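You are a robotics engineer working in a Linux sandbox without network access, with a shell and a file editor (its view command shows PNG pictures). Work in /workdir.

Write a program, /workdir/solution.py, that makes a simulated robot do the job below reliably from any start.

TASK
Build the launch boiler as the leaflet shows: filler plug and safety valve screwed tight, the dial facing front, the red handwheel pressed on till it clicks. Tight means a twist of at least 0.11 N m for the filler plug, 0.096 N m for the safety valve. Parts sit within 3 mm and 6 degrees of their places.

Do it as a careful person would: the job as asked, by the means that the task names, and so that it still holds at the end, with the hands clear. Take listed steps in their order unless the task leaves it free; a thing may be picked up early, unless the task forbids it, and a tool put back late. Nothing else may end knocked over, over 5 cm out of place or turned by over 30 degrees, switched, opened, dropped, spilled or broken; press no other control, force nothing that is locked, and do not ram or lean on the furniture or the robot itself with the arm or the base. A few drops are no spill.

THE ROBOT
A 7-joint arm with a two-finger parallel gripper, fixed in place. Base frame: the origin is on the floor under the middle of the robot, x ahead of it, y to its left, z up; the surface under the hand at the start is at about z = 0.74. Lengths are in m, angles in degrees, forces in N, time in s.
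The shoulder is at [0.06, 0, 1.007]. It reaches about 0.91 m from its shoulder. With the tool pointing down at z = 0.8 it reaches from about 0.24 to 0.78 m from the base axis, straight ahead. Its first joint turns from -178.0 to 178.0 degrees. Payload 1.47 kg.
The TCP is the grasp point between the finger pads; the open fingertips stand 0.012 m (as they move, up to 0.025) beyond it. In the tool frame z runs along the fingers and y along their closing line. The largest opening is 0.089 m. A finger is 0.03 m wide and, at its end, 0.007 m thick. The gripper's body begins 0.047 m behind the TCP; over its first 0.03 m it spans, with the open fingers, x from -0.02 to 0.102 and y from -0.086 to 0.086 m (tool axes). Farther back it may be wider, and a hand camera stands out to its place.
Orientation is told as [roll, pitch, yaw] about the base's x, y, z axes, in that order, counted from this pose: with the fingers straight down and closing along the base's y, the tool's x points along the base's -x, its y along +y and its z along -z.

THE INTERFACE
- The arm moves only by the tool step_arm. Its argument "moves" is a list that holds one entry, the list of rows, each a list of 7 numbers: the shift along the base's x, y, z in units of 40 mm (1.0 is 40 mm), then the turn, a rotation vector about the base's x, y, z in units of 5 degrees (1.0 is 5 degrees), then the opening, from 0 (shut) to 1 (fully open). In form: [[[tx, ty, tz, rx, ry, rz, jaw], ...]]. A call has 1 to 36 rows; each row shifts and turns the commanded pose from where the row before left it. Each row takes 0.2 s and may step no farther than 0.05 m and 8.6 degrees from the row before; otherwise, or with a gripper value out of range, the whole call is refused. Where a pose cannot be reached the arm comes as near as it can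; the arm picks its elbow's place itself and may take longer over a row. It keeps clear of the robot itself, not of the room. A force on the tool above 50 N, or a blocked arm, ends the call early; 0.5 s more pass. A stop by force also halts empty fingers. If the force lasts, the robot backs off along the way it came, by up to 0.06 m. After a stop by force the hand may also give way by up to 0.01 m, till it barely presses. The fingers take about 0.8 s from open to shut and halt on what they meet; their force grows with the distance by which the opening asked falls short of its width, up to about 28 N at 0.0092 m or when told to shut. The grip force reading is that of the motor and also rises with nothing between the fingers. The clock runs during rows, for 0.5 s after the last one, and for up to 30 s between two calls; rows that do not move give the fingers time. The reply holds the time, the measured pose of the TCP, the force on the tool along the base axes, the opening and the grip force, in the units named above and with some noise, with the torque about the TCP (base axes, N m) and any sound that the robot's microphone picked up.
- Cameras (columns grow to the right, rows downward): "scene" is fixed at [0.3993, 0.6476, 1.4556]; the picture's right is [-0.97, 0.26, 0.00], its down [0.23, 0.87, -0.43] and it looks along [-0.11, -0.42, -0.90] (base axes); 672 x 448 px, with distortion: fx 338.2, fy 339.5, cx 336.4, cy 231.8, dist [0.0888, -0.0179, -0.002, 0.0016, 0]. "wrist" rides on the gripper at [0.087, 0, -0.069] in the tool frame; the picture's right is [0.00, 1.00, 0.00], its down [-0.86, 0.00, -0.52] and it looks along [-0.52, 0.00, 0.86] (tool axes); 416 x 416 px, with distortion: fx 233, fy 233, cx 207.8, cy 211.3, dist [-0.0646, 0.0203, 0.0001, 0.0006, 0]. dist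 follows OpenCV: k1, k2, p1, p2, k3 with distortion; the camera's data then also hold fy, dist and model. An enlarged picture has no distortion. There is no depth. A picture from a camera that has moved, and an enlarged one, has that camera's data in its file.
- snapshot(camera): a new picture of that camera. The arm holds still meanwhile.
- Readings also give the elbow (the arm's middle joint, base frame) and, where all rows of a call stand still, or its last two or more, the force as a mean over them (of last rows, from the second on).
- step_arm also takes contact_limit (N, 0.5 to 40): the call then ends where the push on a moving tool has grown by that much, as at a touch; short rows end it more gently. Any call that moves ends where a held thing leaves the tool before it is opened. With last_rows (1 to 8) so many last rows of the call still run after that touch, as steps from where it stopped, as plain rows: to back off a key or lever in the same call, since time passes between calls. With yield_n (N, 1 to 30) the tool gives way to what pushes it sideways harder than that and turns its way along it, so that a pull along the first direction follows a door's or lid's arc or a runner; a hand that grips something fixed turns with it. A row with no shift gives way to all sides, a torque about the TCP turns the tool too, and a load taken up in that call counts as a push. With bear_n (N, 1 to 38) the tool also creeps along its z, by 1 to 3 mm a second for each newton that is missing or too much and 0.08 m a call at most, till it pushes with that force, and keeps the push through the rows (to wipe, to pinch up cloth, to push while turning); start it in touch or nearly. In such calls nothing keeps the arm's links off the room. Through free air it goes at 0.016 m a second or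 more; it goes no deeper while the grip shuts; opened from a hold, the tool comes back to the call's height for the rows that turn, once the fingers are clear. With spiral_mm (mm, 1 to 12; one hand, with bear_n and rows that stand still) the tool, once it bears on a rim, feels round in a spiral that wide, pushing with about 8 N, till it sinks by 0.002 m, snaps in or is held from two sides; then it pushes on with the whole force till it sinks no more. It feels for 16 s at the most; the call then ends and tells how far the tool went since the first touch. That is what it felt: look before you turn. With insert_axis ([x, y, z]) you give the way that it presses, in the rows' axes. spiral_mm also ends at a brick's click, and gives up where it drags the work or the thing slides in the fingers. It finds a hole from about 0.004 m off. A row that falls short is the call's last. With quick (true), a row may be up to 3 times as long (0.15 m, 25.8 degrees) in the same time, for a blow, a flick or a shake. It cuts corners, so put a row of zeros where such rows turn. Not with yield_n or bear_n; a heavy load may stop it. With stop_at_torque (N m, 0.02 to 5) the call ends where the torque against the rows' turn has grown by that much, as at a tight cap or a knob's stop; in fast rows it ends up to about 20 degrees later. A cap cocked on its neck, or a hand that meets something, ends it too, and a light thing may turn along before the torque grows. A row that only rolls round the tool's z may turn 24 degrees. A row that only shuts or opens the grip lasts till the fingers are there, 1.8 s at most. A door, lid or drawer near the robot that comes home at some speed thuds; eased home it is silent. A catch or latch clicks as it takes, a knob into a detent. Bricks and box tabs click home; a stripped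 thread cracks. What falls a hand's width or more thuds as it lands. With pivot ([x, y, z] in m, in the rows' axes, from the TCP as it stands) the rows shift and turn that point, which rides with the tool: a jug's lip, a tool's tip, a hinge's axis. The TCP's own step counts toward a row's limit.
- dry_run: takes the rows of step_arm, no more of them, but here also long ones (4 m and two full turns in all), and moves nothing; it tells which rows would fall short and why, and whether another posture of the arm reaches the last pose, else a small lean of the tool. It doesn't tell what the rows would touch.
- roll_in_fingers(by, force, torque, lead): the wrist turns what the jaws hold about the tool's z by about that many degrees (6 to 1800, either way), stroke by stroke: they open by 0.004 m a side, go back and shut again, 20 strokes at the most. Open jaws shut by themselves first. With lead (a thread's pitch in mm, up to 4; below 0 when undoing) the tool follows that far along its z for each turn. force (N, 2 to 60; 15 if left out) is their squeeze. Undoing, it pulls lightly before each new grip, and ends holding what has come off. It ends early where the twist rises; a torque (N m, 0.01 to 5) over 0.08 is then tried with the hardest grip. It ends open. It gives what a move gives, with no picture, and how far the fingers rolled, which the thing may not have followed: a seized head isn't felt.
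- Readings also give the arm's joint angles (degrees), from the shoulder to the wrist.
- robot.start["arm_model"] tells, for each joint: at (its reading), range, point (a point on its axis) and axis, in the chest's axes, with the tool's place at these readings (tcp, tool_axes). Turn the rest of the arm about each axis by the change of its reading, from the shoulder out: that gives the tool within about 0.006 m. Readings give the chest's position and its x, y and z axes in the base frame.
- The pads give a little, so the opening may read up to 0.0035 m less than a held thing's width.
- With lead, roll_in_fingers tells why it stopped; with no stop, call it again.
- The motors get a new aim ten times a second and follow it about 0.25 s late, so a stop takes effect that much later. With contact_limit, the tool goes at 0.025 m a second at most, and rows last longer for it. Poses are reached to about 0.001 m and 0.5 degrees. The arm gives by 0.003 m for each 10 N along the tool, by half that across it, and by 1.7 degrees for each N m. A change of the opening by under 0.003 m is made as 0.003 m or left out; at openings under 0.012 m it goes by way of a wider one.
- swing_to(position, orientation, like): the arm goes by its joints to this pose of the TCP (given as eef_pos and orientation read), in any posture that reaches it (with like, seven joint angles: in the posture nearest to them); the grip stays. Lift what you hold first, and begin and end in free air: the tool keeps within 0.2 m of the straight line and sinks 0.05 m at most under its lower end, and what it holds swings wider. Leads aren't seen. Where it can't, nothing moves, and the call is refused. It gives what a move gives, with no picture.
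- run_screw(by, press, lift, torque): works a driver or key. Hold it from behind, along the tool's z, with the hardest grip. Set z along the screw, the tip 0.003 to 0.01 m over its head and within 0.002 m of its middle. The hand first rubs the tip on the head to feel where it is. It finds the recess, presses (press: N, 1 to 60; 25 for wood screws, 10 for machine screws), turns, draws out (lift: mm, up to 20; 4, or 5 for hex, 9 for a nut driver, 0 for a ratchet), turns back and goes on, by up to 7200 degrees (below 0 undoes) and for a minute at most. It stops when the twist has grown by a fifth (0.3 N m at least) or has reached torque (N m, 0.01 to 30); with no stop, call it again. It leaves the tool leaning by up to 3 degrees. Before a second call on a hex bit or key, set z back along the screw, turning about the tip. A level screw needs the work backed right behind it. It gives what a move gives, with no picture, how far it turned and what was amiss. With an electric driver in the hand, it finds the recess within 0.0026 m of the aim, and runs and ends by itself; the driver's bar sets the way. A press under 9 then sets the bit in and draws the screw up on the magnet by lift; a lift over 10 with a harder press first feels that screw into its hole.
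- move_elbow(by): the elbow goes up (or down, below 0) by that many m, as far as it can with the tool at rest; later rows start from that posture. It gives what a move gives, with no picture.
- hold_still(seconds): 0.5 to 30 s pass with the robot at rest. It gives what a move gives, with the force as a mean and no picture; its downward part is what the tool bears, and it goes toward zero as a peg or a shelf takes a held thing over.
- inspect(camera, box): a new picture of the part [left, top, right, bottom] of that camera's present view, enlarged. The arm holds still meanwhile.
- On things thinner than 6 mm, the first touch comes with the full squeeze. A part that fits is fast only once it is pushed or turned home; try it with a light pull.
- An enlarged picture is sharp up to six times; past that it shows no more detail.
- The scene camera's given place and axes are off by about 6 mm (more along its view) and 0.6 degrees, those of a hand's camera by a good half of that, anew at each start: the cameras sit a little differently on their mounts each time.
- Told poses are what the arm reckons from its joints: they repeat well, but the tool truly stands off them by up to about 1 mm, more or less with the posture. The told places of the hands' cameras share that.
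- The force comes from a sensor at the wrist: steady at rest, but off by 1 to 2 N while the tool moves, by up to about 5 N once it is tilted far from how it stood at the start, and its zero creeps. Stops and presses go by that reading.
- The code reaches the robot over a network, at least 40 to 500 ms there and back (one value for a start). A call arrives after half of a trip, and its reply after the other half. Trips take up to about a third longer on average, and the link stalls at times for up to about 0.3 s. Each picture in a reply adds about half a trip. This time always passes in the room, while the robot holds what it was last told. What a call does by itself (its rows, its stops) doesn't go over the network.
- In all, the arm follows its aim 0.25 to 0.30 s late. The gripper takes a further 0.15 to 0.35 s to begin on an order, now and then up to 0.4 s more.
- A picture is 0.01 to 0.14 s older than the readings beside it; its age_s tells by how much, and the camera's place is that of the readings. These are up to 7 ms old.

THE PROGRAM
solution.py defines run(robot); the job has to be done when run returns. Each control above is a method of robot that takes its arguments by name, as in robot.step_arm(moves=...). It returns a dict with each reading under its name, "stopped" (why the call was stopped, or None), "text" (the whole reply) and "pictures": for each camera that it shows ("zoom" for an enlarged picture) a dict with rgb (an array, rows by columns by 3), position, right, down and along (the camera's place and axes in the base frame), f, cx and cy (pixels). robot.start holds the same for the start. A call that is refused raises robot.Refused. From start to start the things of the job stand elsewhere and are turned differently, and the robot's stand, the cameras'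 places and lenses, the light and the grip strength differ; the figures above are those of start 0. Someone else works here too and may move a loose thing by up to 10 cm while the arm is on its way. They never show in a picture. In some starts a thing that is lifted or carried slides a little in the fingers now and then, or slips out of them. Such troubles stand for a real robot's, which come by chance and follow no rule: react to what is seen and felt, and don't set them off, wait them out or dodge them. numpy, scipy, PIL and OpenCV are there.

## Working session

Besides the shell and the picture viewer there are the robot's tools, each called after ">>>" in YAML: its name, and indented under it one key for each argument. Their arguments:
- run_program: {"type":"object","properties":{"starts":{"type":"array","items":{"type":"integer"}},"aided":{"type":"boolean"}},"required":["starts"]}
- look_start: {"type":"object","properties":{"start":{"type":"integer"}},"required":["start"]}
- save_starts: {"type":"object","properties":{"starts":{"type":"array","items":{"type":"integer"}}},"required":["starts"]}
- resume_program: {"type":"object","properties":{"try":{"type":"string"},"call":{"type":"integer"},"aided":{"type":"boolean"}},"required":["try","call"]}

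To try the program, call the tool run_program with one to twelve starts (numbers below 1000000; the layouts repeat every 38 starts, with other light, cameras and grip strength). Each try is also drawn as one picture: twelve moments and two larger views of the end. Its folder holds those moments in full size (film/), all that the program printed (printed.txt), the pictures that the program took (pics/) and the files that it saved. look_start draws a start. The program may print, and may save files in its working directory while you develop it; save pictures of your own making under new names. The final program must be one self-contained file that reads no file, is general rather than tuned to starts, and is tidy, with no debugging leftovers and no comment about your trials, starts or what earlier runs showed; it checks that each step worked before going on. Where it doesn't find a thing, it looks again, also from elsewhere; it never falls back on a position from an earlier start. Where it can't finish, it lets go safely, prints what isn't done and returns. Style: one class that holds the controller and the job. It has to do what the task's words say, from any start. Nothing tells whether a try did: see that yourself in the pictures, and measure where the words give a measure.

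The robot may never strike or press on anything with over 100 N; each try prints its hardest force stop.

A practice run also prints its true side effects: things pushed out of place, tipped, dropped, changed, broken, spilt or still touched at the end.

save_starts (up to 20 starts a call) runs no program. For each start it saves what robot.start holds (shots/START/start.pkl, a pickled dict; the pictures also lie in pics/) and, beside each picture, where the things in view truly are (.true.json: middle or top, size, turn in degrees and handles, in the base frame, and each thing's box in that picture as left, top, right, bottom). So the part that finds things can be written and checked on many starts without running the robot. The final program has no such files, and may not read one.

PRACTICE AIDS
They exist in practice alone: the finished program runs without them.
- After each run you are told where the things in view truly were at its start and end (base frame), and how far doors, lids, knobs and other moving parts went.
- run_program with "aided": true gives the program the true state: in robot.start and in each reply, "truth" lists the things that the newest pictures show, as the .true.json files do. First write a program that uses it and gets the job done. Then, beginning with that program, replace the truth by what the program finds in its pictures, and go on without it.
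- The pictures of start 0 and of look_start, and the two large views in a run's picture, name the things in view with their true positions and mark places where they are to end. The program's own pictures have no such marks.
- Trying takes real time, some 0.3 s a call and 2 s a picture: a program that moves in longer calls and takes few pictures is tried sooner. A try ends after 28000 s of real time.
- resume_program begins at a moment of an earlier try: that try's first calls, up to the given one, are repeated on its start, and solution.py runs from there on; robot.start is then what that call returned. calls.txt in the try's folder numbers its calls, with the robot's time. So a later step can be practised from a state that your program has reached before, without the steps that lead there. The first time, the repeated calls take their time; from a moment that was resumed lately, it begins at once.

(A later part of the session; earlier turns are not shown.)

```bash
cd /workdir && sed -n 1,520p src/50_control.py
```

```text
# ------------------------------------------------------------------ the job

class Setback(Exception):
    """A step did not work out; the message says why."""


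class BoilerBuilder:
    """Drives the arm and builds the boiler."""

    def __init__(self, robot):
        self.robot = robot
        self.arm = arm_model(robot.start)
        self.note(robot.start)
        self.opening = OPEN
        self.lens = np.eye(4)
        self.camera = robot.start['pictures']['wrist']
        self.mounts = [inverse(self.tool) @ make_view(self.camera, self.lens).told]
        self.mount = self.mounts[0]
        self.table = 740.0
        self.things = {}
        self.held = None
        self.clutter = np.zeros((0, 3))
        self.clicked = False
        self.shaken = False
        self.unloaded = np.zeros(3)
        self.trail = []  # DEV

    # -------------------------------------------------------------- moving

    def note(self, reply):
        self.reply = reply
        self.tool = pose(np.array(reply['eef_pos']) * 1000,
                         Rotation.from_euler('xyz', reply['orientation'], degrees=True).as_matrix()) @ TOOL_DOWN
        self.aim = self.tool
        self.joints = np.array(reply['joint angles'], float)
        self.width = reply['width'] * 1000
        self.force = np.array(reply['wrist_force'], float)
        return reply

    def rows_to(self, poses, start):
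        rows = []
        for T in poses:
            rows.append([*((T[:3, 3] - start[:3, 3]) / 40).tolist(),
                         *(rotation_vector(T[:3, :3] @ start[:3, :3].T) / 5).tolist(), float(self.opening / OPEN)])
            start = T
        return rows

    def follow(self, poses, step=40.0, rest=1, **options):
        """Moves the tool through the poses; gives the reason if it was stopped on the way."""
        way = [self.aim]
        for T in poses:
            way += between(way[-1], T, step, min(8.0, step))
        way += way[-1:] * rest
        for first in range(0, len(way) - 1, 36):
            self.step(self.rows_to(way[first + 1:first + 37], way[first]), **options)
            if self.reply['stopped']:
                return self.reply['stopped']
            self.aim = way[min(first + 36, len(way) - 1)]
        return None

    def step(self, rows, **options):
        """One call of the arm; a load that has left the fingers meanwhile is a setback."""
        try:
            self.note(self.robot.step_arm(moves=[rows], **options))
        except self.robot.Refused as refusal:
            raise Setback(f'the arm refused a move: {refusal}')
        if 'heard' in self.reply['text']: self.say('heard', self.reply['text'].partition('heard:')[2])  # DEV
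        if self.reply['stopped']: self.say('stopped:', self.reply['stopped'], self.force)  # DEV
        self.clicked |= any(sound in self.reply['text'].partition('heard:')[2] for sound in ('snap', 'click'))
        if self.held is not None and (self.width < self.opening + 1.5 or 'left the tool' in (self.reply['stopped'] or '')):
            self.lose_load()

    def lose_load(self):
        part, self.held, self.shaken = self.held, None, True
        part.last_seen, part.T = (self.tool @ part.grip)[:3, 3], None
        raise Setback(f'the {part.name} slipped out of the fingers')

    def settle_at(self, tool, within=0.3):
        """Steps to a pose close by until the readings agree with it."""
        for _ in range(4):
            if apart(tool, self.tool) <= within or self.follow([tool @ inverse(self.tool) @ self.aim], step=4, rest=2):
                break

    def set_opening(self, opening):
        self.opening = float(np.clip(opening, 0, OPEN))
        self.follow([self.aim], rest=3)

    def obstacles(self, *without):
        """Points on everything that stands on the table."""
        return np.vstack([self.clutter] + [moved(thing.T, thing.shape.cloud) for thing in self.things.values()
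                                           if thing.T is not None and thing is not self.held
                                           and not any(thing is other for other in without)])

    def ground_gap(self, points, rim=1.0):
        """The least height of a set of points over the table, or over the board with a rim round it."""
        level = np.full(points.shape[:-1], self.table)
        if 'board' in self.things:
            board = self.things['board']
            p = moved(inverse(board.T), points)[..., :2]
            level[((p > board.shape.low[:2] - rim) & (p < board.shape.high[:2] + rim)).all(-1)] += BOARD_THICKNESS
        return (points[..., 2] - level).min(-1)

    def room_at(self, tool, width, cloud):
        """The hand's clearance at a pose."""
        return min(hand_gaps(tool, width, cloud)[0], self.ground_gap(moved(tool, hand_corners(width))))

    def is_free(self, way, cloud, margin=8.0):
        """Whether hand, load and forearm keep clear along a way of (tool pose, joints)."""
        for tool, joints in way:
            if self.room_at(tool, round(self.width), cloud) < margin:
                return False
            if self.held is not None:
                T, shape = tool @ self.held.grip, self.held.shape
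                p = moved(inverse(T), cloud)
                if (np.maximum(shape.low - p, p - shape.high).max(1) < margin).any() \
                        or self.ground_gap(moved(T, shape.cloud)) < margin:
                    return False
            if joints is not None and not self.forearm_is_clear(joints, cloud):
                return False
        return True

    def forearm_is_clear(self, joints, cloud):
        points = forward(self.arm, joints)[1]
        links = np.vstack([np.linspace(points[3], points[5], 8), points[6:]])
        high = cloud[cloud[:, 2] > links[:, 2].min() - 85]
        return links[:, 2].min() > self.table + 95 and not (np.linalg.norm(high[:, None] - links, axis=2) < 85).any()

    def raised(self, tool, height, seed):
        """A reachable pose over the given one, drawn toward the robot if need be, and its joints."""
        inward = unit((self.arm.points[0] - tool[:3, 3]) * (1, 1, 0))
        for pull in (0, 20, 45, 80, 120):
            T = pose(Z * max(0, height - tool[2, 3]) + inward * pull) @ tool
            joints = joints_for(self.arm, T, seed)
            if joints is not None:
                return T, joints
        return None

    def route(self, goal):
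        """A clear way to the goal: up as far as is needed, across as the joints turn, and down."""
        end = joints_for(self.arm, goal)
        if end is None:
            return None
        cloud = self.obstacles()
        near = np.linalg.norm((goal - self.tool)[:2, 3]) < 70
        for height in self.table + np.array([0, 90, 130, 170, 210, 250, 290, 340][0 if near else 2:]):
            first, last = self.raised(self.tool, height, self.joints), self.raised(goal, height, end)
            if first is None or last is None:
                continue
            count = int(max(np.linalg.norm(last[0][:3, 3] - first[0][:3, 3]) / 15, abs(last[1] - first[1]).max() / 4)) + 1
            across = [(forward(self.arm, q)[0], q) for q in np.linspace(first[1], last[1], count + 1)[1:]]
            if self.is_free(across[1:-1], cloud) and self.is_free(
                    [(T, None) for T in between(self.tool, first[0])[1:] + between(last[0], goal)[:-1]], cloud, 1.0):
                return [first[0]] + [T for T, _ in across[1:-1:2]] + [last[0], goal]
        return None

    def travel(self, goal, speed=40.0):
        """Takes the tool through free air to the goal."""
        for attempt in range(3):
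            way = self.route(goal)
            stopped = self.follow(way, step=speed) if way else 'no clear way'
            if not stopped and 4 < apart(goal, self.tool) < 15:
                stopped = self.follow([goal], rest=3)
            if not stopped and apart(goal, self.tool) < 5:
                return
            self.say('travel:', stopped, '%.1f' % apart(goal, self.tool), np.round(self.joints), np.round(joints_for(self.arm, goal) if way else 0))  # DEV
            if attempt < 2:
                self.reset_posture(goal)
        raise Setback(f'the arm did not get there: {stopped or "it fell short"}')

    def reset_posture(self, goal):
        """Rises, and swings by the joints to an elbow-up posture high over the goal."""
        first = self.raised(self.tool, self.table + 320, self.joints)
        if first is not None:
            self.follow([self.tool @ shift(z=-min(30.0, max(0.0, first[0][2, 3] - self.tool[2, 3]))), first[0]])
        last = self.raised(goal, self.table + 340, None)
        if last is not None and self.tool[2, 3] > self.table + 220:
            T, joints = last
            orientation = Rotation.from_matrix((T @ TOOL_DOWN)[:3, :3]).as_euler('xyz', degrees=True)
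            try:
                self.note(self.robot.swing_to(position=(T[:3, 3] / 1000).tolist(), orientation=orientation.tolist(),
                                              like=joints.tolist()))
            except self.robot.Refused:
                pass

    # -------------------------------------------------------------- looking

    def look(self, points=None, detail=None):
        """A picture from the hand's camera, enlarged about the points; in several parts if `detail` (mm a pixel) needs it."""
        wrist = self.camera
        size = np.array(wrist['rgb'].shape[1::-1])
        low, high, side = np.zeros(2), size, size.min()
        if points is not None:
            p = moved(inverse(self.tool @ self.mount @ self.lens), points)
            rays = p[:, :2] / np.maximum(p[:, 2:], 1.0)
            square = np.minimum((rays ** 2).sum(1, keepdims=True), 2.0)
            pixels = rays * (1 + wrist['dist'][0] * square + wrist['dist'][1] * square ** 2) * wrist['f'] + (wrist['cx'], wrist['cy'])
            low, high = (pixels.min(0) - 4).clip(0, size), (pixels.max(0) + 4).clip(0, size)
            side = np.clip(min(max(high - low), detail * side * wrist['f'] / p[:, 2].mean() if detail else side), 70, side)
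        counts = np.maximum(1, np.ceil((high - low - 0.15 * side) / (side - 6))).astype(int)
        us, vs = (np.clip((low[k] + high[k] - side) / 2 + (np.arange(n) - (n - 1) / 2) * (side - 6), 0, size[k] - side)
                  for k, n in enumerate(counts))
        picture = stitched([self.robot.inspect(camera='wrist', box=[int(u), int(v), int(u) + int(side), int(v) + int(side)])
                            ['pictures']['zoom'] for v in vs for u in us])
        view = make_view(picture, self.lens)
        if len(self.mounts) < 30:
            self.mounts.append(inverse(self.tool) @ view.told)
            self.mount = pose(np.median([T[:3, 3] for T in self.mounts], axis=0),
                              Rotation.from_matrix([T[:3, :3] for T in self.mounts]).mean().as_matrix())
        self.tool = view.tool = view.told @ inverse(self.mount)
        view.width = self.width
        view.blockers = [(hand_model(round(self.width, 1)), view.tool)]
        self.keep(view, picture)  # DEV
        return view

    def viewpoint(self, target, azimuth, elevation, distance, above):
        """The tool pose from which the camera sees the target along the azimuth, so far above its picture's middle."""
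        slope = angle_between(self.mount[:3, 2], Z)
        R = turn(Z, azimuth) @ turn(Y, elevation - 90 + slope - above) @ TOOL_DOWN
        ray = (turn(Z, azimuth) @ turn(Y, elevation))[:3, 0]
        return pose(np.asarray(target) - ray * distance - R[:3, :3] @ self.mount[:3, 3]) @ R

    def go_to_viewpoint(self, target, azimuth, elevation, distance, above=6.0, subject=None):
        """Goes to the clear and comfortable viewpoint that comes nearest to the one asked for."""
        cloud, choices = self.obstacles(), []
        others = self.obstacles(subject) - target
        others = others[others[:, 2] > 0]
        for swerve in (0, 20, -20, 45, -45, 75, -75, 110, -110):
            for flatter in (0, 10, 20, -10, -20):
                for farther in (0, 50, 100):
                    tool = self.viewpoint(target, azimuth + swerve, elevation - flatter, distance + farther, above)
                    choices.append((abs(swerve) / 30 + abs(flatter) / 12 + farther / 50, tool))
        best = (np.inf, None)
        for cost, tool in sorted(choices, key=lambda choice: choice[0]):
            if subject is not None and cost < best[0]:
                ray = unit((tool @ self.mount)[:3, 3] - target)
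                aside = np.linalg.norm(np.cross(others[others @ ray > 10], ray), axis=1).min(initial=99)
                cost += max(0, 15 - aside) / 4
            if cost < best[0]:
                joints = joints_for(self.arm, tool)
                if cost + awkwardness(joints) < best[0] and self.is_free([(tool, joints)], cloud, 14):
                    best = (cost + awkwardness(joints), tool)
        if best[1] is None:
            raise Setback('no place to look from')
        self.travel(best[1])

    def add(self, name, kind, T):
        self.things[name] = SimpleNamespace(name=name, kind=kind, shape=SHAPES[kind], T=T, last_seen=None, host=None,
                                            done=False, tries=0, searches=0, doubts=0, tried_holds=Counter())
        return self.things[name]

    def board_views(self):
        """Pictures that may show the board: the fixed camera's, then the hand's from one place after another."""
        size = self.robot.start['pictures']['scene']['rgb'].shape[1::-1]
        yield make_view(self.robot.inspect(camera='scene', box=[0, 0, *size])['pictures']['zoom'], np.eye(4))
        for azimuth in (30, 0, 60, -30):
            tool = self.viewpoint(moved(turn(Z, azimuth), (480, 0, self.table)), azimuth + 90, 70, 520, 5)
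            self.reset_posture(tool)
            self.travel(tool)
            yield self.look()

    def find_bedplate(self):
        """Finds the board roughly, then the bedplate on it and how the camera sits on the hand."""
        for view in self.board_views():
            middle = onto_level(view, view.centre, self.table + BOARD_THICKNESS)
            board = board_guess(view, pose(middle), 420, range(0, 360, 3), 6.0)
            self.add('board', 'board', board)
            self.add('bedplate', 'bedplate', board @ shift(z=BOARD_THICKNESS))
            self.clutter = moved(board, UNSEEN)
            try:
                if self.calibrate():
                    return
            except Setback:
                pass
        raise Setback('the bedplate was not found')

    def calibrate(self):
        """Fits the camera's seat to views of the fingers and from all round the bedplate; tells whether they agree."""
        bedplate = self.things['bedplate']
        T, views, fingers = bedplate.T, [], []
        for azimuth, elevation in ((180, 80), (180, 48), (-90, 86), (0, 48), (0, 88), (-90, 64)):
            self.go_to_viewpoint(moved(T, (30, -5, 0)), heading(T[:3, 0]) + azimuth, elevation, 270 if views else 350)
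            views.append(self.look(moved(T, bedplate.shape.cloud * (1.1 if views else 1.4))))
< truncated lines 283-284 >
...              T = board_guess(views[0], T, 50, range(-5, 6), 2.0)
            views.append(self.look(moved(T, [(x, y, 5) for x in (-80, 80) for y in (-45, 45)])))
        for opening in (30, OPEN):
            self.set_opening(opening)
            shape = hand_model(round(self.width, 1), 3)
            view = self.look(moved(self.tool, shape.cloud), 0.25)
            view.blockers = []
            fingers.append([shape, view.tool, [view], (1e-3,) * 6])
        every, tries = views + [finger[2][0] for finger in fingers], []
        for depth in range(-12, 13, 3):
            lens = fit_lens(fingers, every, shift(z=depth), (8, 4, 2.5, 1.5, 1, 0.7))
            tries.append((sum(edge_support(*finger[:3])[0] for finger in fingers), lens))
        things = [[bedplate.shape, T, views, (8, 8, 0.01, 0.01, 0.01, 3)]] + fingers
        lens = fit_lens(things, every, max(tries, key=lambda one: one[0])[1], (7, 5, 3))
        things[0][3] = (8, 8, 8, 0.01, 0.01, 3)
        lens = fit_lens(things, every, lens, (2.5, 1.5, 1, 0.7, 0.5))
        T = things[0][1]
        support = [edge_support(*thing[:3])[0] for thing in things]
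        print('lens', lens[:3, 3].round(1), rotation_vector(lens).round(2), T[:3, 3].round(1), np.round(support, 2))  # DEV
        if support[0] < 0.5 or min(support) < 0.35:
            return False
        self.lens, self.table = lens, T[2, 3] - 2 * BOARD_THICKNESS
        bedplate.T, self.things['board'].T = T, T @ shift(z=-BOARD_THICKNESS)
        return True

    def sweep(self, swerve=0):
        """Fine pictures of the board and the table round it, each spot from two or more sides, and wide ones."""
        board = self.things['board'].T
        views, wide_views = [], []
        for xs, azimuth in (((-270, 30, 330), 180), ((330, 30, -270), 0)):
            for x in xs:
                self.go_to_viewpoint(moved(board, (x, -30, 0)), heading(board[:3, 0]) + azimuth + swerve, 66, 430, 8)
                views.append(self.look(moved(board, [(x + dx, y, 0) for dx in (-175, 175) for y in (-245, 195)]), 0.62))
                wide_views.append(self.look())
        return views, wide_views

    def prepare(self, views, *subjects):
        """Copies of the views that have their paints and know what may stand in the way of the subjects."""
        blockers = [(thing.shape, self.tool @ thing.grip if thing is self.held else thing.T) for thing in self.things.values()
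                    if thing.T is not None and thing.kind not in ('board', 'bedplate', 'racks')
                    and not any(thing is subject for subject in subjects)]
        for view in views:
            if view.paints is None:
                view.paints = paint_maps(view, self.wood)
            open_pixels(view)
        return [SimpleNamespace(**{**vars(view), 'blockers': view.blockers[:1] + blockers}) for view in views]

    def steady(self, views):
        """Corrects each view's camera by the board and the bedplate."""
        for view in views:
            fit_lens([[self.things[name].shape, self.things[name].T, [view], (1e-3,) * 6] for name in ('board', 'bedplate')],
                     [view], self.lens, (4, 2.5, 1.5, 1), (0.7, 0.15))
        return views

    def survey(self):
        """Looks the table over and finds the leaflet and the parts."""
        board = self.things['board'].T
        views, wide_views = self.sweep()
        self.wood = wood_tone(views, board)
        leaflet = leaflet_guess(wide_views, board, self.wood)
        self.add('leaflet', 'leaflet', fit(SHAPES['leaflet'], leaflet, wide_views, (8, 5, 3, 2), (8, 5, 5, 1, 0.3, 2)))
        self.add('racks', 'racks', board)
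        for name, _, _ in STEPS:
            self.add(name, name.rstrip(' 12'), board @ RACKED[name] if name in RACKED else None)
        self.find_missing(self.steady(views), (-440, 500), (-242, 215))
        self.clutter = np.zeros((0, 3))

    def find_missing(self, views, xs, ys):
        """Looks for all parts whose place is not known, in a stretch of the board's frame."""
        missing = [thing for thing in self.things.values() if thing.T is None]
        known = [(thing.shape, thing.T) for thing in self.things.values()
                 if thing.T is not None and thing.kind not in ('board', 'racks')]
        for one in find_parts([thing.kind for thing in missing], self.prepare(views), self.things['board'].T,
                              np.arange(*xs, 2.0), np.arange(*ys, 2.0), known):
            next(thing for thing in missing if thing.kind == one.kind and thing.T is None).T = one.T
            self.say('found', one.kind, self.where(one.T), 's%.2f i%.2f o%.2f' % (one.support, one.inside, one.outside))  # DEV

    def search_for(self, part):
        """Looks for a part round the place where it was last seen, then all over the table."""
        board, swerve = self.things['board'].T, (0, 40, -40, 75, -75)[part.searches % 5]
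        part.searches += 1
        if part.last_seen is not None:
            x, y, _ = moved(inverse(board), part.last_seen)
            views, part.last_seen = [], None
            for azimuth, elevation in ((-70, 62), (10, 85), (70, 62)):
                centre = moved(board, (x, y, 0))
                self.go_to_viewpoint(centre, heading(centre) + azimuth + swerve / 2, elevation, 360)
                views.append(self.look(moved(board, [(x + dx, y + dy, 0) for dx in (-130, 130) for dy in (-130, 130)]), 0.6))
            self.find_missing(self.steady(views), (x - 150, x + 150), (y - 150, y + 150))
        if part.T is None:
            views = self.steady(self.sweep(swerve)[0])
            self.check_places(views)
            self.find_missing(views, (-480, 540), (-242, 240))
        if part.T is None:
            raise Setback(f'the {part.name} was not found')

    def check_places(self, views):
        """Forgets the places of loose parts that the views show to be empty."""
        for part in self.things.values():
            if part.kind in KINDS and part.T is not None and part.host is None and part is not self.held:
                middle = moved(part.T, part.shape.middle)
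                own = best_views(self.prepare(views, part), middle, 2)
                if own and in_sight(own[0], moved(part.T, part.shape.cloud[::20])).mean() > 0.7:
                    one = fitted(part.kind, part.T, own, (3, 2, 1.2), (1.5, 1.5, 0.5, 2, 2, 2))
                    if one.support < 0.33 and one.inside < one.outside + 0.15:
                        self.say('gone', part.name, 's%.2f i%.2f o%.2f' % (one.support, one.inside, one.outside))  # DEV
                        part.T, part.last_seen = None, middle

    def look_at(self, part, T, margin=8.0):
        return self.look(moved(T, np.where(CORNERS, part.shape.high + margin, part.shape.low - margin)))

    def locate(self, part):
        """Finds where a part lies now, from above and from the side; gives the views."""
        searches = part.searches
        for _ in range(4):
            if part.T is None:
                part.last_seen = part.last_seen if part.searches == searches else None
                self.search_for(part)
            middle = moved(part.T, part.shape.middle)
            self.go_to_viewpoint(middle, heading(middle) + 50, 85, 240, subject=part)
            self.check_places([self.look(middle + 150 * sphere(20) * (1, 1, 0))])
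            for other in [thing for thing in self.things.values() if thing.T is None and thing.last_seen is not None]:
                if other is not part and other.T is None and np.linalg.norm(other.last_seen - middle) < 200:
                    self.search_for(other)
            if part.T is None:
                continue
            views = [self.look_at(part, part.T, 12)]
            self.go_to_viewpoint(middle, heading(middle) - 50, 48, 150 + part.shape.reach, subject=part)
            views = self.prepare(views + [self.look_at(part, part.T, 12)], part)
            for view in views:
                view.play = 0.6
            one = fitted(part.kind, part.T, views, (4, 3, 2, 1.2, 0.7))
            if part.kind in LOOSE or one.support < 0.6:
                rivals = [one] + sightings(part.kind, [middle], views, self.things['board'].T)[:1]
                one = max((polished(part.kind, rival.T, views) for rival in rivals), key=lambda one: one.worth)
            self.say('located', part.name, self.where(one.T), 's%.2f i%.2f o%.2f' % (one.support, one.inside, one.outside), 'moved %.1f' % np.linalg.norm(moved(one.T, part.shape.middle) - middle))  # DEV
            singles = [edge_support(part.shape, one.T, [view]) for view in one.views]
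            if one.support > 0.42 and has_its_paint(one, 0) and all(support > 0.3 or count < 20 for support, count in singles):
                part.T = one.T
                return views
            part.T, part.last_seen = None, middle
        raise Setback(f'the {part.name} was not made out')

    # -------------------------------------------------------------- choosing a grip

    def stance(self, hold, T, cloud, drop):
        """For each offset of a hold on a part at T: what it costs, the opening to come or go with, and the lift it needs."""
        tool = T @ hold.frame
        corners = moved(tool, hand_corners(hold.width))
        corners = corners[corners[:, 2] < corners[:, 2].min() + 14]
        floor = self.ground_gap(corners + (hold.offsets @ tool[:3, :3].T)[:, None])
        lift = np.clip(1.5 - floor, 0, drop)
        costs, openings = np.full((2, len(floor)), np.inf)
        usable = floor + lift > -0.1
        if usable.any():
            shut = hand_gaps(tool, hold.width, cloud, hold.offsets[usable], most=8.0)
            for spare, penalty in ((6.5, 0), (3.0, 0.4), (1.8, 2.0)):
                opening = min(OPEN, hold.width + 2 * spare)
                gap = np.minimum(shut, hand_gaps(tool, opening, cloud, hold.offsets[usable], most=8.0))
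                cost = np.full(len(floor), np.inf)
                cost[usable] = np.where(gap > 1, 2 / np.maximum(gap, 1), np.inf) + penalty
                openings[cost < costs], costs = opening, np.minimum(cost, costs)
        return costs + 1 / np.maximum(floor + lift, 0.5) + lift / 3, openings, lift

    def posture_cost(self, tool, cloud):
        """What it costs the arm to stand at a pose, from which it must be able to draw back and to rise."""
        joints = joints_for(self.arm, tool)
        if joints is None or not self.forearm_is_clear(joints, cloud) or not self.raised(tool, tool[2, 3] + 30, joints):
            return np.inf
        return max(awkwardness(joints), awkwardness(joints_for(self.arm, tool @ shift(z=-45), joints)))

    def best_stances(self, hold, poses, cloud, bound, drop=0.0):
        """For each offset of a hold, the cheapest of the part's (cost, pose) pairs: its cost, pose and opening."""
        best, openings, chosen = np.full(len(hold.costs), np.inf), np.zeros(len(hold.costs)), np.zeros((len(hold.costs), 4, 4))
        for extra, T in poses:
            extra += lean_cost(T @ hold.frame)
            if extra >= bound:
                continue
            costs, opening, lift = self.stance(hold, T, cloud, drop)
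            costs += np.linalg.norm(hold.centres @ (T @ hold.frame)[:2, :3].T, axis=1) / 60
            better = costs + extra < np.minimum(best, bound)
            if better.any():
                costs += extra + self.posture_cost(T @ hold.frame @ pose(hold.offsets[np.where(better, costs, np.inf).argmin()]), cloud)
                better = costs < best
                best[better], openings[better], chosen[better] = costs[better], opening[better], T
                chosen[better, 2, 3] += lift[better]
        return best, chosen, openings

    def plan_move(self, part, T, goals, bound, drop=0.0):
        """The cheapest grip that takes the part from T to one of the (cost, pose) pairs which goals(hold) gives."""
        traits, cloud = KINDS[part.kind], self.obstacles(part)
        T = shift(z=np.clip(-self.ground_gap(moved(T, part.shape.cloud), -3), 0, 2)) @ T
        if traits.round and abs(T[2, 2]) < 0.95:
            T = T @ turn(Z, heading(T[2, :2]) + 90 * (part.kind == 'valve'))
        starts = [(0, about_middle(part.kind, T, flip) @ spin) for flip in traits.flips
                  for spin in (traits.turns if traits.round else traits.turns[:1])]
        hopes = [(hold.costs.min() + min(lean_cost(start @ hold.frame) for _, start in starts)
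                  + min((cost + lean_cost(goal @ hold.frame) for cost, goal in goals(hold)), default=np.inf), hold)
                 for hold in holds(part.kind)]
        plan = None
        for hope, hold in sorted(hopes, key=lambda one: one[0]):
            if hope + 0.7 >= bound:
                break
            taking, start, opening = self.best_stances(hold, starts, cloud, bound)
            taking += part.tried_holds[hold.width, hold.pitch]
            if taking.min() < bound:
                leaving, goal, release = self.best_stances(hold, goals(hold), cloud, bound - taking.min(), drop)
                k = (hold.costs + taking + leaving).argmin()
                if hold.costs[k] + taking[k] + leaving[k] < bound:
                    bound = hold.costs[k] + taking[k] + leaving[k]
                    plan = SimpleNamespace(cost=bound, start=start[k], goal=goal[k], opening=opening[k], release=release[k],
                                           width=hold.width, grip=inverse(hold.frame @ pose(hold.offsets[k])), pitch=hold.pitch,
                                           contact=hold.centres[k] - hold.offsets[k], spin=None)
        return plan

    def crowding(self, part, spots):
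        """How awkward it is to take a part from each of the spots: for the things round it, the board's edge and the reach."""
        board, cloud = self.things['board'], self.obstacles(part)
        room = cKDTree(cloud[:, :2]).query(spots[:, :2])[0]
        tall = cKDTree(cloud[cloud[:, 2] > board.T[2, 3] + 25, :2]).query(spots[:, :2])[0]
        p = moved(inverse(board.T), spots)[:, :2]
        outside = np.maximum(board.shape.low[:2] - p, p - board.shape.high[:2]).max(1).clip(0)
        return (40 / np.maximum(room - 0.7 * min(part.shape.reach, 50), 3) + 80 / np.maximum(tall, 8) + outside / 15
                + abs(np.linalg.norm(spots[:, :2], axis=1) - 500) / 150)

    def free_spots(self, part, count):
        """Places on the board with room to put a part down, best first."""
        spots = moved(self.things['board'].T, [(x, y, 0) for x in range(-300, 400, 10) for y in range(-180, 90, 10)])
        costs, chosen = self.crowding(part, spots), []
        for _ in range(count):
            chosen.append(spots[costs.argmin()])
            costs[np.linalg.norm(spots - chosen[-1], axis=1) < 90] = np.inf
        return chosen

    def resting(self, part, spot, attitude):
        """The pose of a part that is turned so and touches the ground at the spot."""
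        T = attitude @ pose(-part.shape.middle)
```

```bash
cd /workdir && sed -n 520,800p src/50_control.py
```

```text
        T = attitude @ pose(-part.shape.middle)
        return pose(spot - Z * moved(T, part.shape.cloud)[:, 2].min()) @ T

    def has_room(self, part, T, *but):
        """Whether nothing is in the way of a part at the pose but the given things and the board."""
        others = self.obstacles(part, self.things['board'], *but)
        return cKDTree(moved(T, part.shape.cloud)).query(others, distance_upper_bound=5)[0].min() > 2

    def plan(self, part):
        """A move into the part's seat if there is one; else one that stands it up, or lays it down handier."""
        plan = self.plan_final(part, part.T, 7) or self.plan_standing(part, part.T) or self.plan_final(part, part.T, 14)
        return plan or self.plan_lying(part)

    def plan_final(self, part, T, bound):
        seat = self.seat(part)
        goals = [(0, seat @ spin) for spin in KINDS[part.kind].turns]
        plan = self.plan_move(part, T, lambda hold: goals, bound)
        if plan is not None:
            plan.spin = inverse(seat) @ plan.goal
        return plan

    def plan_standing(self, part, T):
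        """A move that stands the part on the board or in its holder; a shield is leaned on end against a saddle."""
        shape, board = part.shape, self.things['board'].T
        if part.kind in ('barrel', 'bend', 'shield'):
            places = [board @ RACKED[part.name] @ spin for spin in KINDS[part.kind].turns]
            if part.kind == 'shield':
                places = [self.things['bedplate'].T @ turn(Z, side) @ shift(92, 0, 0.7) @ turn(Y, -20) @ turn(Z, face)
                          @ shift(25, 0, 50) @ turn(Y, -90) @ about(shape.middle, turn(Y, end))
                          for side in (0, 180) for face in (90, -90) for end in (0, 180)]
            if any(apart(place, T) < 15 for place in places):
                return None
            holders = [self.things[name] for name in ('racks', 'bedplate', 'saddle 1', 'saddle 2')]
            sequels = [(self.plan_final(part, place, 14), place) for place in places if self.has_room(part, place, *holders)]
            places = [(sequel.cost / 4, place) for sequel, place in sequels if sequel]
            return self.plan_move(part, T, lambda hold: places, 16)
        base = shape.cloud[shape.cloud[:, 2] < shape.low[2] + 0.1, :2].max(0).min()
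        lean = 0.45 * heading((shape.middle[2] - shape.low[2], base))
        if lean < 7 and part.kind != 'saddle':
            return None
        spots = self.free_spots(part, 2)

        @lru_cache(None)
        def goals(axis, sign):
            return [(rank / 3 + share ** 3 / 2, self.resting(part, spot, turn(Z, yaw) @ turn(axis, -sign * lean * share)))
                    for rank, spot in enumerate(spots) for share in (0, 1, 1.7)[:1 + 2 * abs(sign)] for yaw in range(0, 360, 30)]
        return self.plan_move(part, T, lambda hold: goals(tuple(hold.axis), int(np.sign(hold.pitch))), 12, 5.0)

    def plan_lying(self, part):
        """A move that lays the part down in the open, so that it can be taken on from there."""
        flat = X if KINDS[part.kind].round and part.kind != 'valve' else KINDS[part.kind].lands[0].axis
        attitudes, spots = [swing(flat, Z), swing(-flat, Z)], self.free_spots(part, 4)
        if part.kind == 'barrel':
            attitudes = [turn(Z, heading(part.T[:3, 0])) @ turn(X, 70 * np.sign(part.T[2, 1]))]
            spots.append(np.r_[moved(part.T, part.shape.middle)[:2], self.table + BOARD_THICKNESS])
        groups = [[self.resting(part, spot, turn(Z, yaw) @ attitude) for spot in spots]
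                  for attitude in attitudes for yaw in range(0, 360, 45)]
        groups = [[T for T in group if self.has_room(part, T)] for group in groups]
        while any(groups):
            plan = self.plan_move(part, part.T, lambda hold: [(0, T) for group in groups for T in group], 16, 3.0)
            if plan is None or self.plan_final(part, plan.goal, 7) or self.plan_standing(part, plan.goal) \
                    or self.plan_final(part, plan.goal, 10):
                return plan
            groups = [group for group in groups if all(apart(T, plan.goal) > 5 for T in group)]
        return None

    def push_ways(self, part):
        """The (cost, direction, length) of straight pushes that take a part to more open ground, best first."""
        cloud, own = self.obstacles(part), moved(part.T, part.shape.cloud)
        middle, heights = moved(part.T, part.shape.middle), cloud[:, 2] - own[:, 2].min()
        walls = cKDTree(cloud[(heights > 2.5) & (heights < max(14, np.ptp(own[:, 2]))), :2])
        core = (middle + 0.6 * (own[::7] - middle))[:, :2]
        least = min(0.7 * walls.query(core)[0].min(), 0.35 * part.shape.reach)
        ways = [(way, length) for way in (turn(Z, yaw)[:3, 0] for yaw in range(0, 360, 15)) for length in (20, 40, 60)
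                if walls.query(core + np.arange(0, length + 1, 2)[:, None, None] * way[:2])[0].min() > least]
        costs = self.crowding(part, np.array([middle] + [middle + way * length for way, length in ways]))
        return sorted(((cost + length / 50, way, length) for cost, (way, length) in zip(costs[1:], ways) if cost < costs[0] + 1),
                      key=lambda one: one[0])

    def plan_push(self, part):
        """Tool poses from and to which the shut fingers push a part that cannot be gripped where it lies."""
        cloud, own = self.obstacles(part), moved(part.T, part.shape.cloud)
        middle, floor, height = moved(part.T, part.shape.middle), own[:, 2].min(), np.ptp(own[:, 2])
        near = cloud[np.linalg.norm(cloud - middle, axis=1) < 380]
        leans = [turn(Y, pitch) for pitch in (0, 25, -25, 50, -50, 68, -68)] + [turn(X, roll) for roll in (20, -20, 40, -40)]
        choices = [(cost + lean_cost(lean @ TOOL_DOWN) + abs(side) / 12 + 2 * share + spin % 90 / 60, way, length, spin, lean, side, share)
                   for cost, way, length in self.push_ways(part) for spin in range(0, 360, 45) for lean in leans
                   for side in (0, 8, -8) for share in (0.15, 0.6)]
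        for _, way, length, spin, lean, side, share in sorted(choices, key=lambda choice: choice[0]):
            R = turn(Z, heading(way) + spin) @ lean @ TOOL_DOWN
            tips = moved(R, hand_corners(0))
            tips = tips[tips[:, 2] < tips[:, 2].min() + max(2, min(height, 20) * (1 - share))]
            aside = np.cross(Z, way)
            start = pose(way * ((own @ way).min() - (tips @ way).max() - 2.5) + aside * (middle @ aside + side - (tips @ aside).mean())
                         + Z * (floor + max(1.8, share * min(height, 20)) - tips[:, 2].min())) @ R
            path = [pose(way * s) @ start for s in np.arange(0, length + 4, 4)]
            lifted = [T @ shift(z=-z) for T in (start, path[-1]) for z in (15, 30, 45)]
            if all(self.room_at(T, 0, near) > 1.2 for T in path + lifted) and hand_gaps(start, 0, own)[0] > 1 \
                    and self.posture_cost(start, cloud) + self.posture_cost(path[-1], cloud) < 4:
                return start, path[-1]
        raise Setback(f'there is no grip for the {part.name}')

    # -------------------------------------------------------------- handling

    def reach_for(self, part, plan, views):
        """Looks at a part once more from just over it, and puts the open fingers round it."""
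        tool = plan.start @ inverse(plan.grip)
        own = moved(inverse(tool), moved(plan.start, part.shape.cloud))
        back = shift(z=np.clip(own[:, 2].min() - tip_reach(plan.opening) - 10, -70, -25))
        self.set_opening(plan.opening)
        self.travel(tool @ back)
        last = self.prepare([self.look_at(part, part.T)], part)
        one = fitted(part.kind, part.T, last + views, (2, 1.2, 0.7, 0.5), (2, 2, 2, 3, 3, 3))
        support = edge_support(part.shape, one.T, last)[0]
        self.say('hover', self.where(one.T), 's%.2f last %.2f' % (one.support, support))  # DEV
        if support < 0.35:
            part.T, part.last_seen = None, tool[:3, 3]
            raise Setback(f'the {part.name} is no longer there')
        tool, part.T = one.T @ inverse(part.T) @ tool, one.T @ inverse(part.T) @ plan.start
        self.follow([tool @ back], step=10, rest=0)
        if self.follow([tool @ shift(z=-8)], step=4, rest=0, contact_limit=4) or self.follow([tool], step=1.5, contact_limit=4):
            if apart(tool, self.tool) > 2.5:
                self.follow([self.tool @ back], step=10)
                raise Setback(f'the fingers met something on the way to the {part.name}')
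        self.settle_at(tool, 0.5)

    def pick(self, part, plan, views):
        """Takes a part as planned and lifts it clear."""
        self.reach_for(part, plan, views)
        x, _, z = moved(inverse(self.tool) @ part.T @ inverse(plan.grip), plan.contact) - plan.contact
        self.set_opening(plan.width - 12)
        self.say('grip', 'w%.1f of %.1f' % (self.width, plan.width), self.reply['grasp_force'], self.force, np.round((x, z), 1))  # DEV
        if abs(self.width - plan.width) > 3:
            self.let_go(plan.opening)
            raise Setback(f'the fingers missed the {part.name}')
        part.grip, part.contact, part.room, self.held = shift(x, 0, z) @ plan.grip, plan.contact, plan.opening, part
        out = part.T[:3, 2] if part.T[2, 2] > 0.99 else Z
        if self.follow([pose(out * 14) @ self.aim], step=3, rest=0, contact_limit=18):
            self.let_go(plan.opening)
            raise Setback(f'the {part.name} did not come free')
        above = self.raised(self.aim, self.aim[2, 3] + 25, self.joints)
        if above is not None:
            self.follow([above[0]], step=10, rest=0)
        self.mishap(part)  # DEV

    def push(self, part):
        """Pushes a part into the open with the shut fingers."""
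        start, end = self.plan_push(part)
        self.say('push', self.where(start), self.where(end))  # DEV
        self.set_opening(0)
        self.travel(start @ shift(z=-45))
        if not self.follow([start], step=3, contact_limit=4):
            self.follow([end], step=3, contact_limit=8)
        part.T, part.last_seen = None, moved(part.T, part.shape.middle) + (self.tool - start)[:3, 3]
        self.follow([pose(2 * unit((start - end)[:3, 3])) @ self.tool @ shift(z=-z) for z in (0, 45)], step=8)

    def let_go(self, opening):
        """Opens the fingers and draws them away."""
        if self.held is not None:
            self.held.T, self.held = self.tool @ self.held.grip, None
        self.set_opening(opening)
        self.follow([self.aim @ shift(z=-12)], step=4, rest=0)
        self.follow([self.aim @ shift(z=-28)], step=12)

    def check_grip(self, part):
        """Sees how the held part sits between the fingers, where it may have slid down or tipped; gives the view."""
        view = self.look_at(part, self.tool @ part.grip, 12)
        T, own = self.tool @ part.grip, self.prepare([view], part)
        pads = self.tool @ pose(part.contact) @ turn(Y, heading(-self.tool[2, [2, 0]]))

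        def best(slides, reaches, give):
            fits = [fitted(part.kind, pads @ slide @ inverse(pads) @ T, own, reaches, give, pads) for slide in slides]
            return max(fits, key=lambda one: one.support - 0.008 * apart(pads, one.T @ inverse(T) @ pads))

        one = best([shift(0, y, z) for y in (0, -0.8, 0.8) for z in (0, 3, 6, 9)], (1.5, 1, 0.7, 0.5), (0.5, 0.7, 1, 0.7, 0.3, 0.7))
        if one.support < 0.9:
            pitches = (-5, 5, -12, 12, -22, 22) + (-35, 35, -50, 50, -70, 70) * bool(one.support < 0.5)
            tipped = best([shift(z=z) @ turn(Y, pitch) for z in (0, 6) for pitch in pitches],
                          (4, 2.5, 1.5, 1, 0.7, 0.5), (1, 0.7, 4, 1, 10, 1))
            self.say('pitch? s%.2f vs %.2f' % (tipped.support, one.support), self.where(inverse(pads) @ tipped.T @ inverse(T) @ pads, 1)) if tipped.support > one.support + 0.04 else 0  # DEV
            one = tipped if tipped.support > one.support + 0.1 else one
        self.say('in hand s%.2f' % one.support, self.where(inverse(pads) @ one.T @ inverse(T) @ pads, 1))  # DEV
        if one.support < 0.35:
            raise Setback(f'the {part.name} has turned in the fingers')
        part.grip = inverse(self.tool) @ one.T
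        return view

    def height_over(self, goal):
        return (self.tool @ self.held.grip - goal)[2, 3]

    def lower(self, goal, entry, push=5.0):
        """Lowers the held part toward its goal, giving way to what it touches, until it bears; it is rocked where it sticks."""
        rocking = [turn(axis, angle) for axis in (Z, X, Y) for angle in (0.8, -1.6, 0.8)]
        stalls, last = 0, np.inf
        for _ in range(40):
            force, away = self.force - self.unloaded, (self.tool @ self.held.grip - goal)[:3, 3]
            bearing = force[2] > 0.55 * push
            stalls, last = (stalls + 1) * (bearing and away[2] > last - 0.25), away[2]
            self.trail.append('%.1f,%.1f,%.1f:%.1f,%.1f,%.1f' % (*away, *force))  # DEV
            if away[2] < -4 or bearing and away[2] < min(2.2, entry / 2.5) or stalls > 1 and not rocking:
                break
            free = np.linalg.norm(force) < 1 and away[2] > entry - 1
            aside = -away[:2].clip(-1.5, 1.5) if free else (force[:2] / 4).clip(-0.6, 0.6)
            down = np.clip((push - force[2]) / 2.2, -1, 2) + free * (away[2] > entry + 4)
            rock = goal @ rocking.pop(0) @ inverse(goal) if stalls > 1 else np.eye(4)
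            self.follow([shift(*aside, -down) @ rock @ self.aim], step=1.6, rest=2)
        self.say('lower', *self.trail); self.trail.clear()  # DEV

    def weigh(self):
        """Notes the force on the tool at rest and out of touch."""
        self.follow([self.aim], rest=2)
        self.unloaded = self.force

    def bear_down(self, force, rows=8, **options):
        self.step(self.rows_to([self.aim] * rows, self.aim), bear_n=force, insert_axis=[0, 0, -1], **options)

    def ease(self):
        """Takes the load off the tool."""
        force = self.force - self.unloaded
        if np.linalg.norm(force) > 1.5:
            self.follow([pose((force - Z * min(1.0, force[2])) / (6, 6, 3)) @ self.aim], step=1.6, rest=2)

    def set_down(self, goal, opening):
        """Puts the held part down at a pose other than its seat."""
        part = self.held
        self.travel(shift(z=25 + KINDS[part.kind].entry) @ goal @ inverse(part.grip), 25)
        try:
            self.check_grip(part)
        except Setback as setback:
            print(setback)
        self.follow([shift(z=18) @ goal @ inverse(part.grip)], step=4, contact_limit=4)
        self.weigh()
        self.lower(goal, 9, 3.0)
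        self.ease()
        self.let_go(opening)
        if part.kind in LOOSE and part.T[2, 2] > 0.9:
            middle = moved(part.T, part.shape.middle)
            upright = swing(part.T[:3, 2], Z) @ pose(rotation=part.T[:3, :3])
            part.T = self.resting(part, (*middle[:2], moved(part.T, part.shape.cloud)[:, 2].min()), upright)

    # -------------------------------------------------------------- setting parts in

    def hosts(self, part):
        """What a part sits on."""
        return [self.things[name] for name in (HOSTS[part.name], 'separator top')[:1 + (part.kind == 'bend')]]

    def seat(self, part):
        """The pose in which a part is set in: the bend spans two unions, and screws and wheel stand proud at first."""
        hosts = self.hosts(part)
        T = hosts[0].T @ SEATS[part.name]
        if part.kind == 'bend':
            near, far = moved(T, (-20, 0, 0)), moved(hosts[1].T, (0, 0, 17))
            return pose((*(near + far)[:2] / 2, T[2, 3])) @ turn(Z, heading(far - near))
        return T @ shift(z=PROUD.get(part.kind, 0))

    def carry_along(self, thing, T):
        """Gives a thing a new pose, and takes along what is built on it."""
        change, thing.T = T @ inverse(thing.T), T
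        for other in self.things.values():
            if other.host == thing.name:
                self.carry_along(other, change @ other.T)

    def sight_round(self, point, *subjects, views=(), detail=None):
        """Looks at the assembly round a point, and corrects the poses of what is built to how the arm finds them from here."""
        views = [*views, self.look(point + 130 * sphere(20) * (1, 1, 0.3), detail)]
        bedplate, barrel = self.things['bedplate'], self.things['barrel']
        built = list({thing.name: thing for thing in (bedplate, barrel, *subjects) if thing is bedplate or thing.host}.values())
        things = [[thing.shape, thing.T, self.prepare(views, thing), PLAY.get(thing.kind, SNUG)] for thing in built]
        lens = fit_lens(things, [view for thing in things for view in thing[2]], self.lens, (4, 2.5, 1.5, 1, 0.7, 0.5), (1.0, 0.1))
        supports, counts = np.transpose([edge_support(*thing[:3]) for thing in things])
        change = views[0].told @ self.lens @ inverse(views[0].told @ lens)
        middle = subjects[0].T[:3, 3]
        change = pose(moved(change, middle)) @ turn(Z, rotation_vector(change)[2]) @ pose(-middle)
        self.say('assembly', (moved(change, middle) - middle).round(1), 'yaw %.2f' % rotation_vector(change)[2], *['%s %s s%.2f n%d' % (b.name, (departure(b.T, t[1])[:3]).round(1), s, n) for b, t, s, n in zip(built, things, supports, counts)])  # DEV
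        if counts[supports > 0.35].sum() > 60:
            for thing, (_, T, _, _), support in zip(built, things, supports):
                self.carry_along(thing, change @ T if support > 0.35 else thing.T)
        for thing, support, count in zip(built, supports, counts):
            if thing is not bedplate and thing is subjects[0] and support < 0.3 and count > 150:
                self.shaken = True
                raise Setback(f'the {thing.name} was not made out')
```

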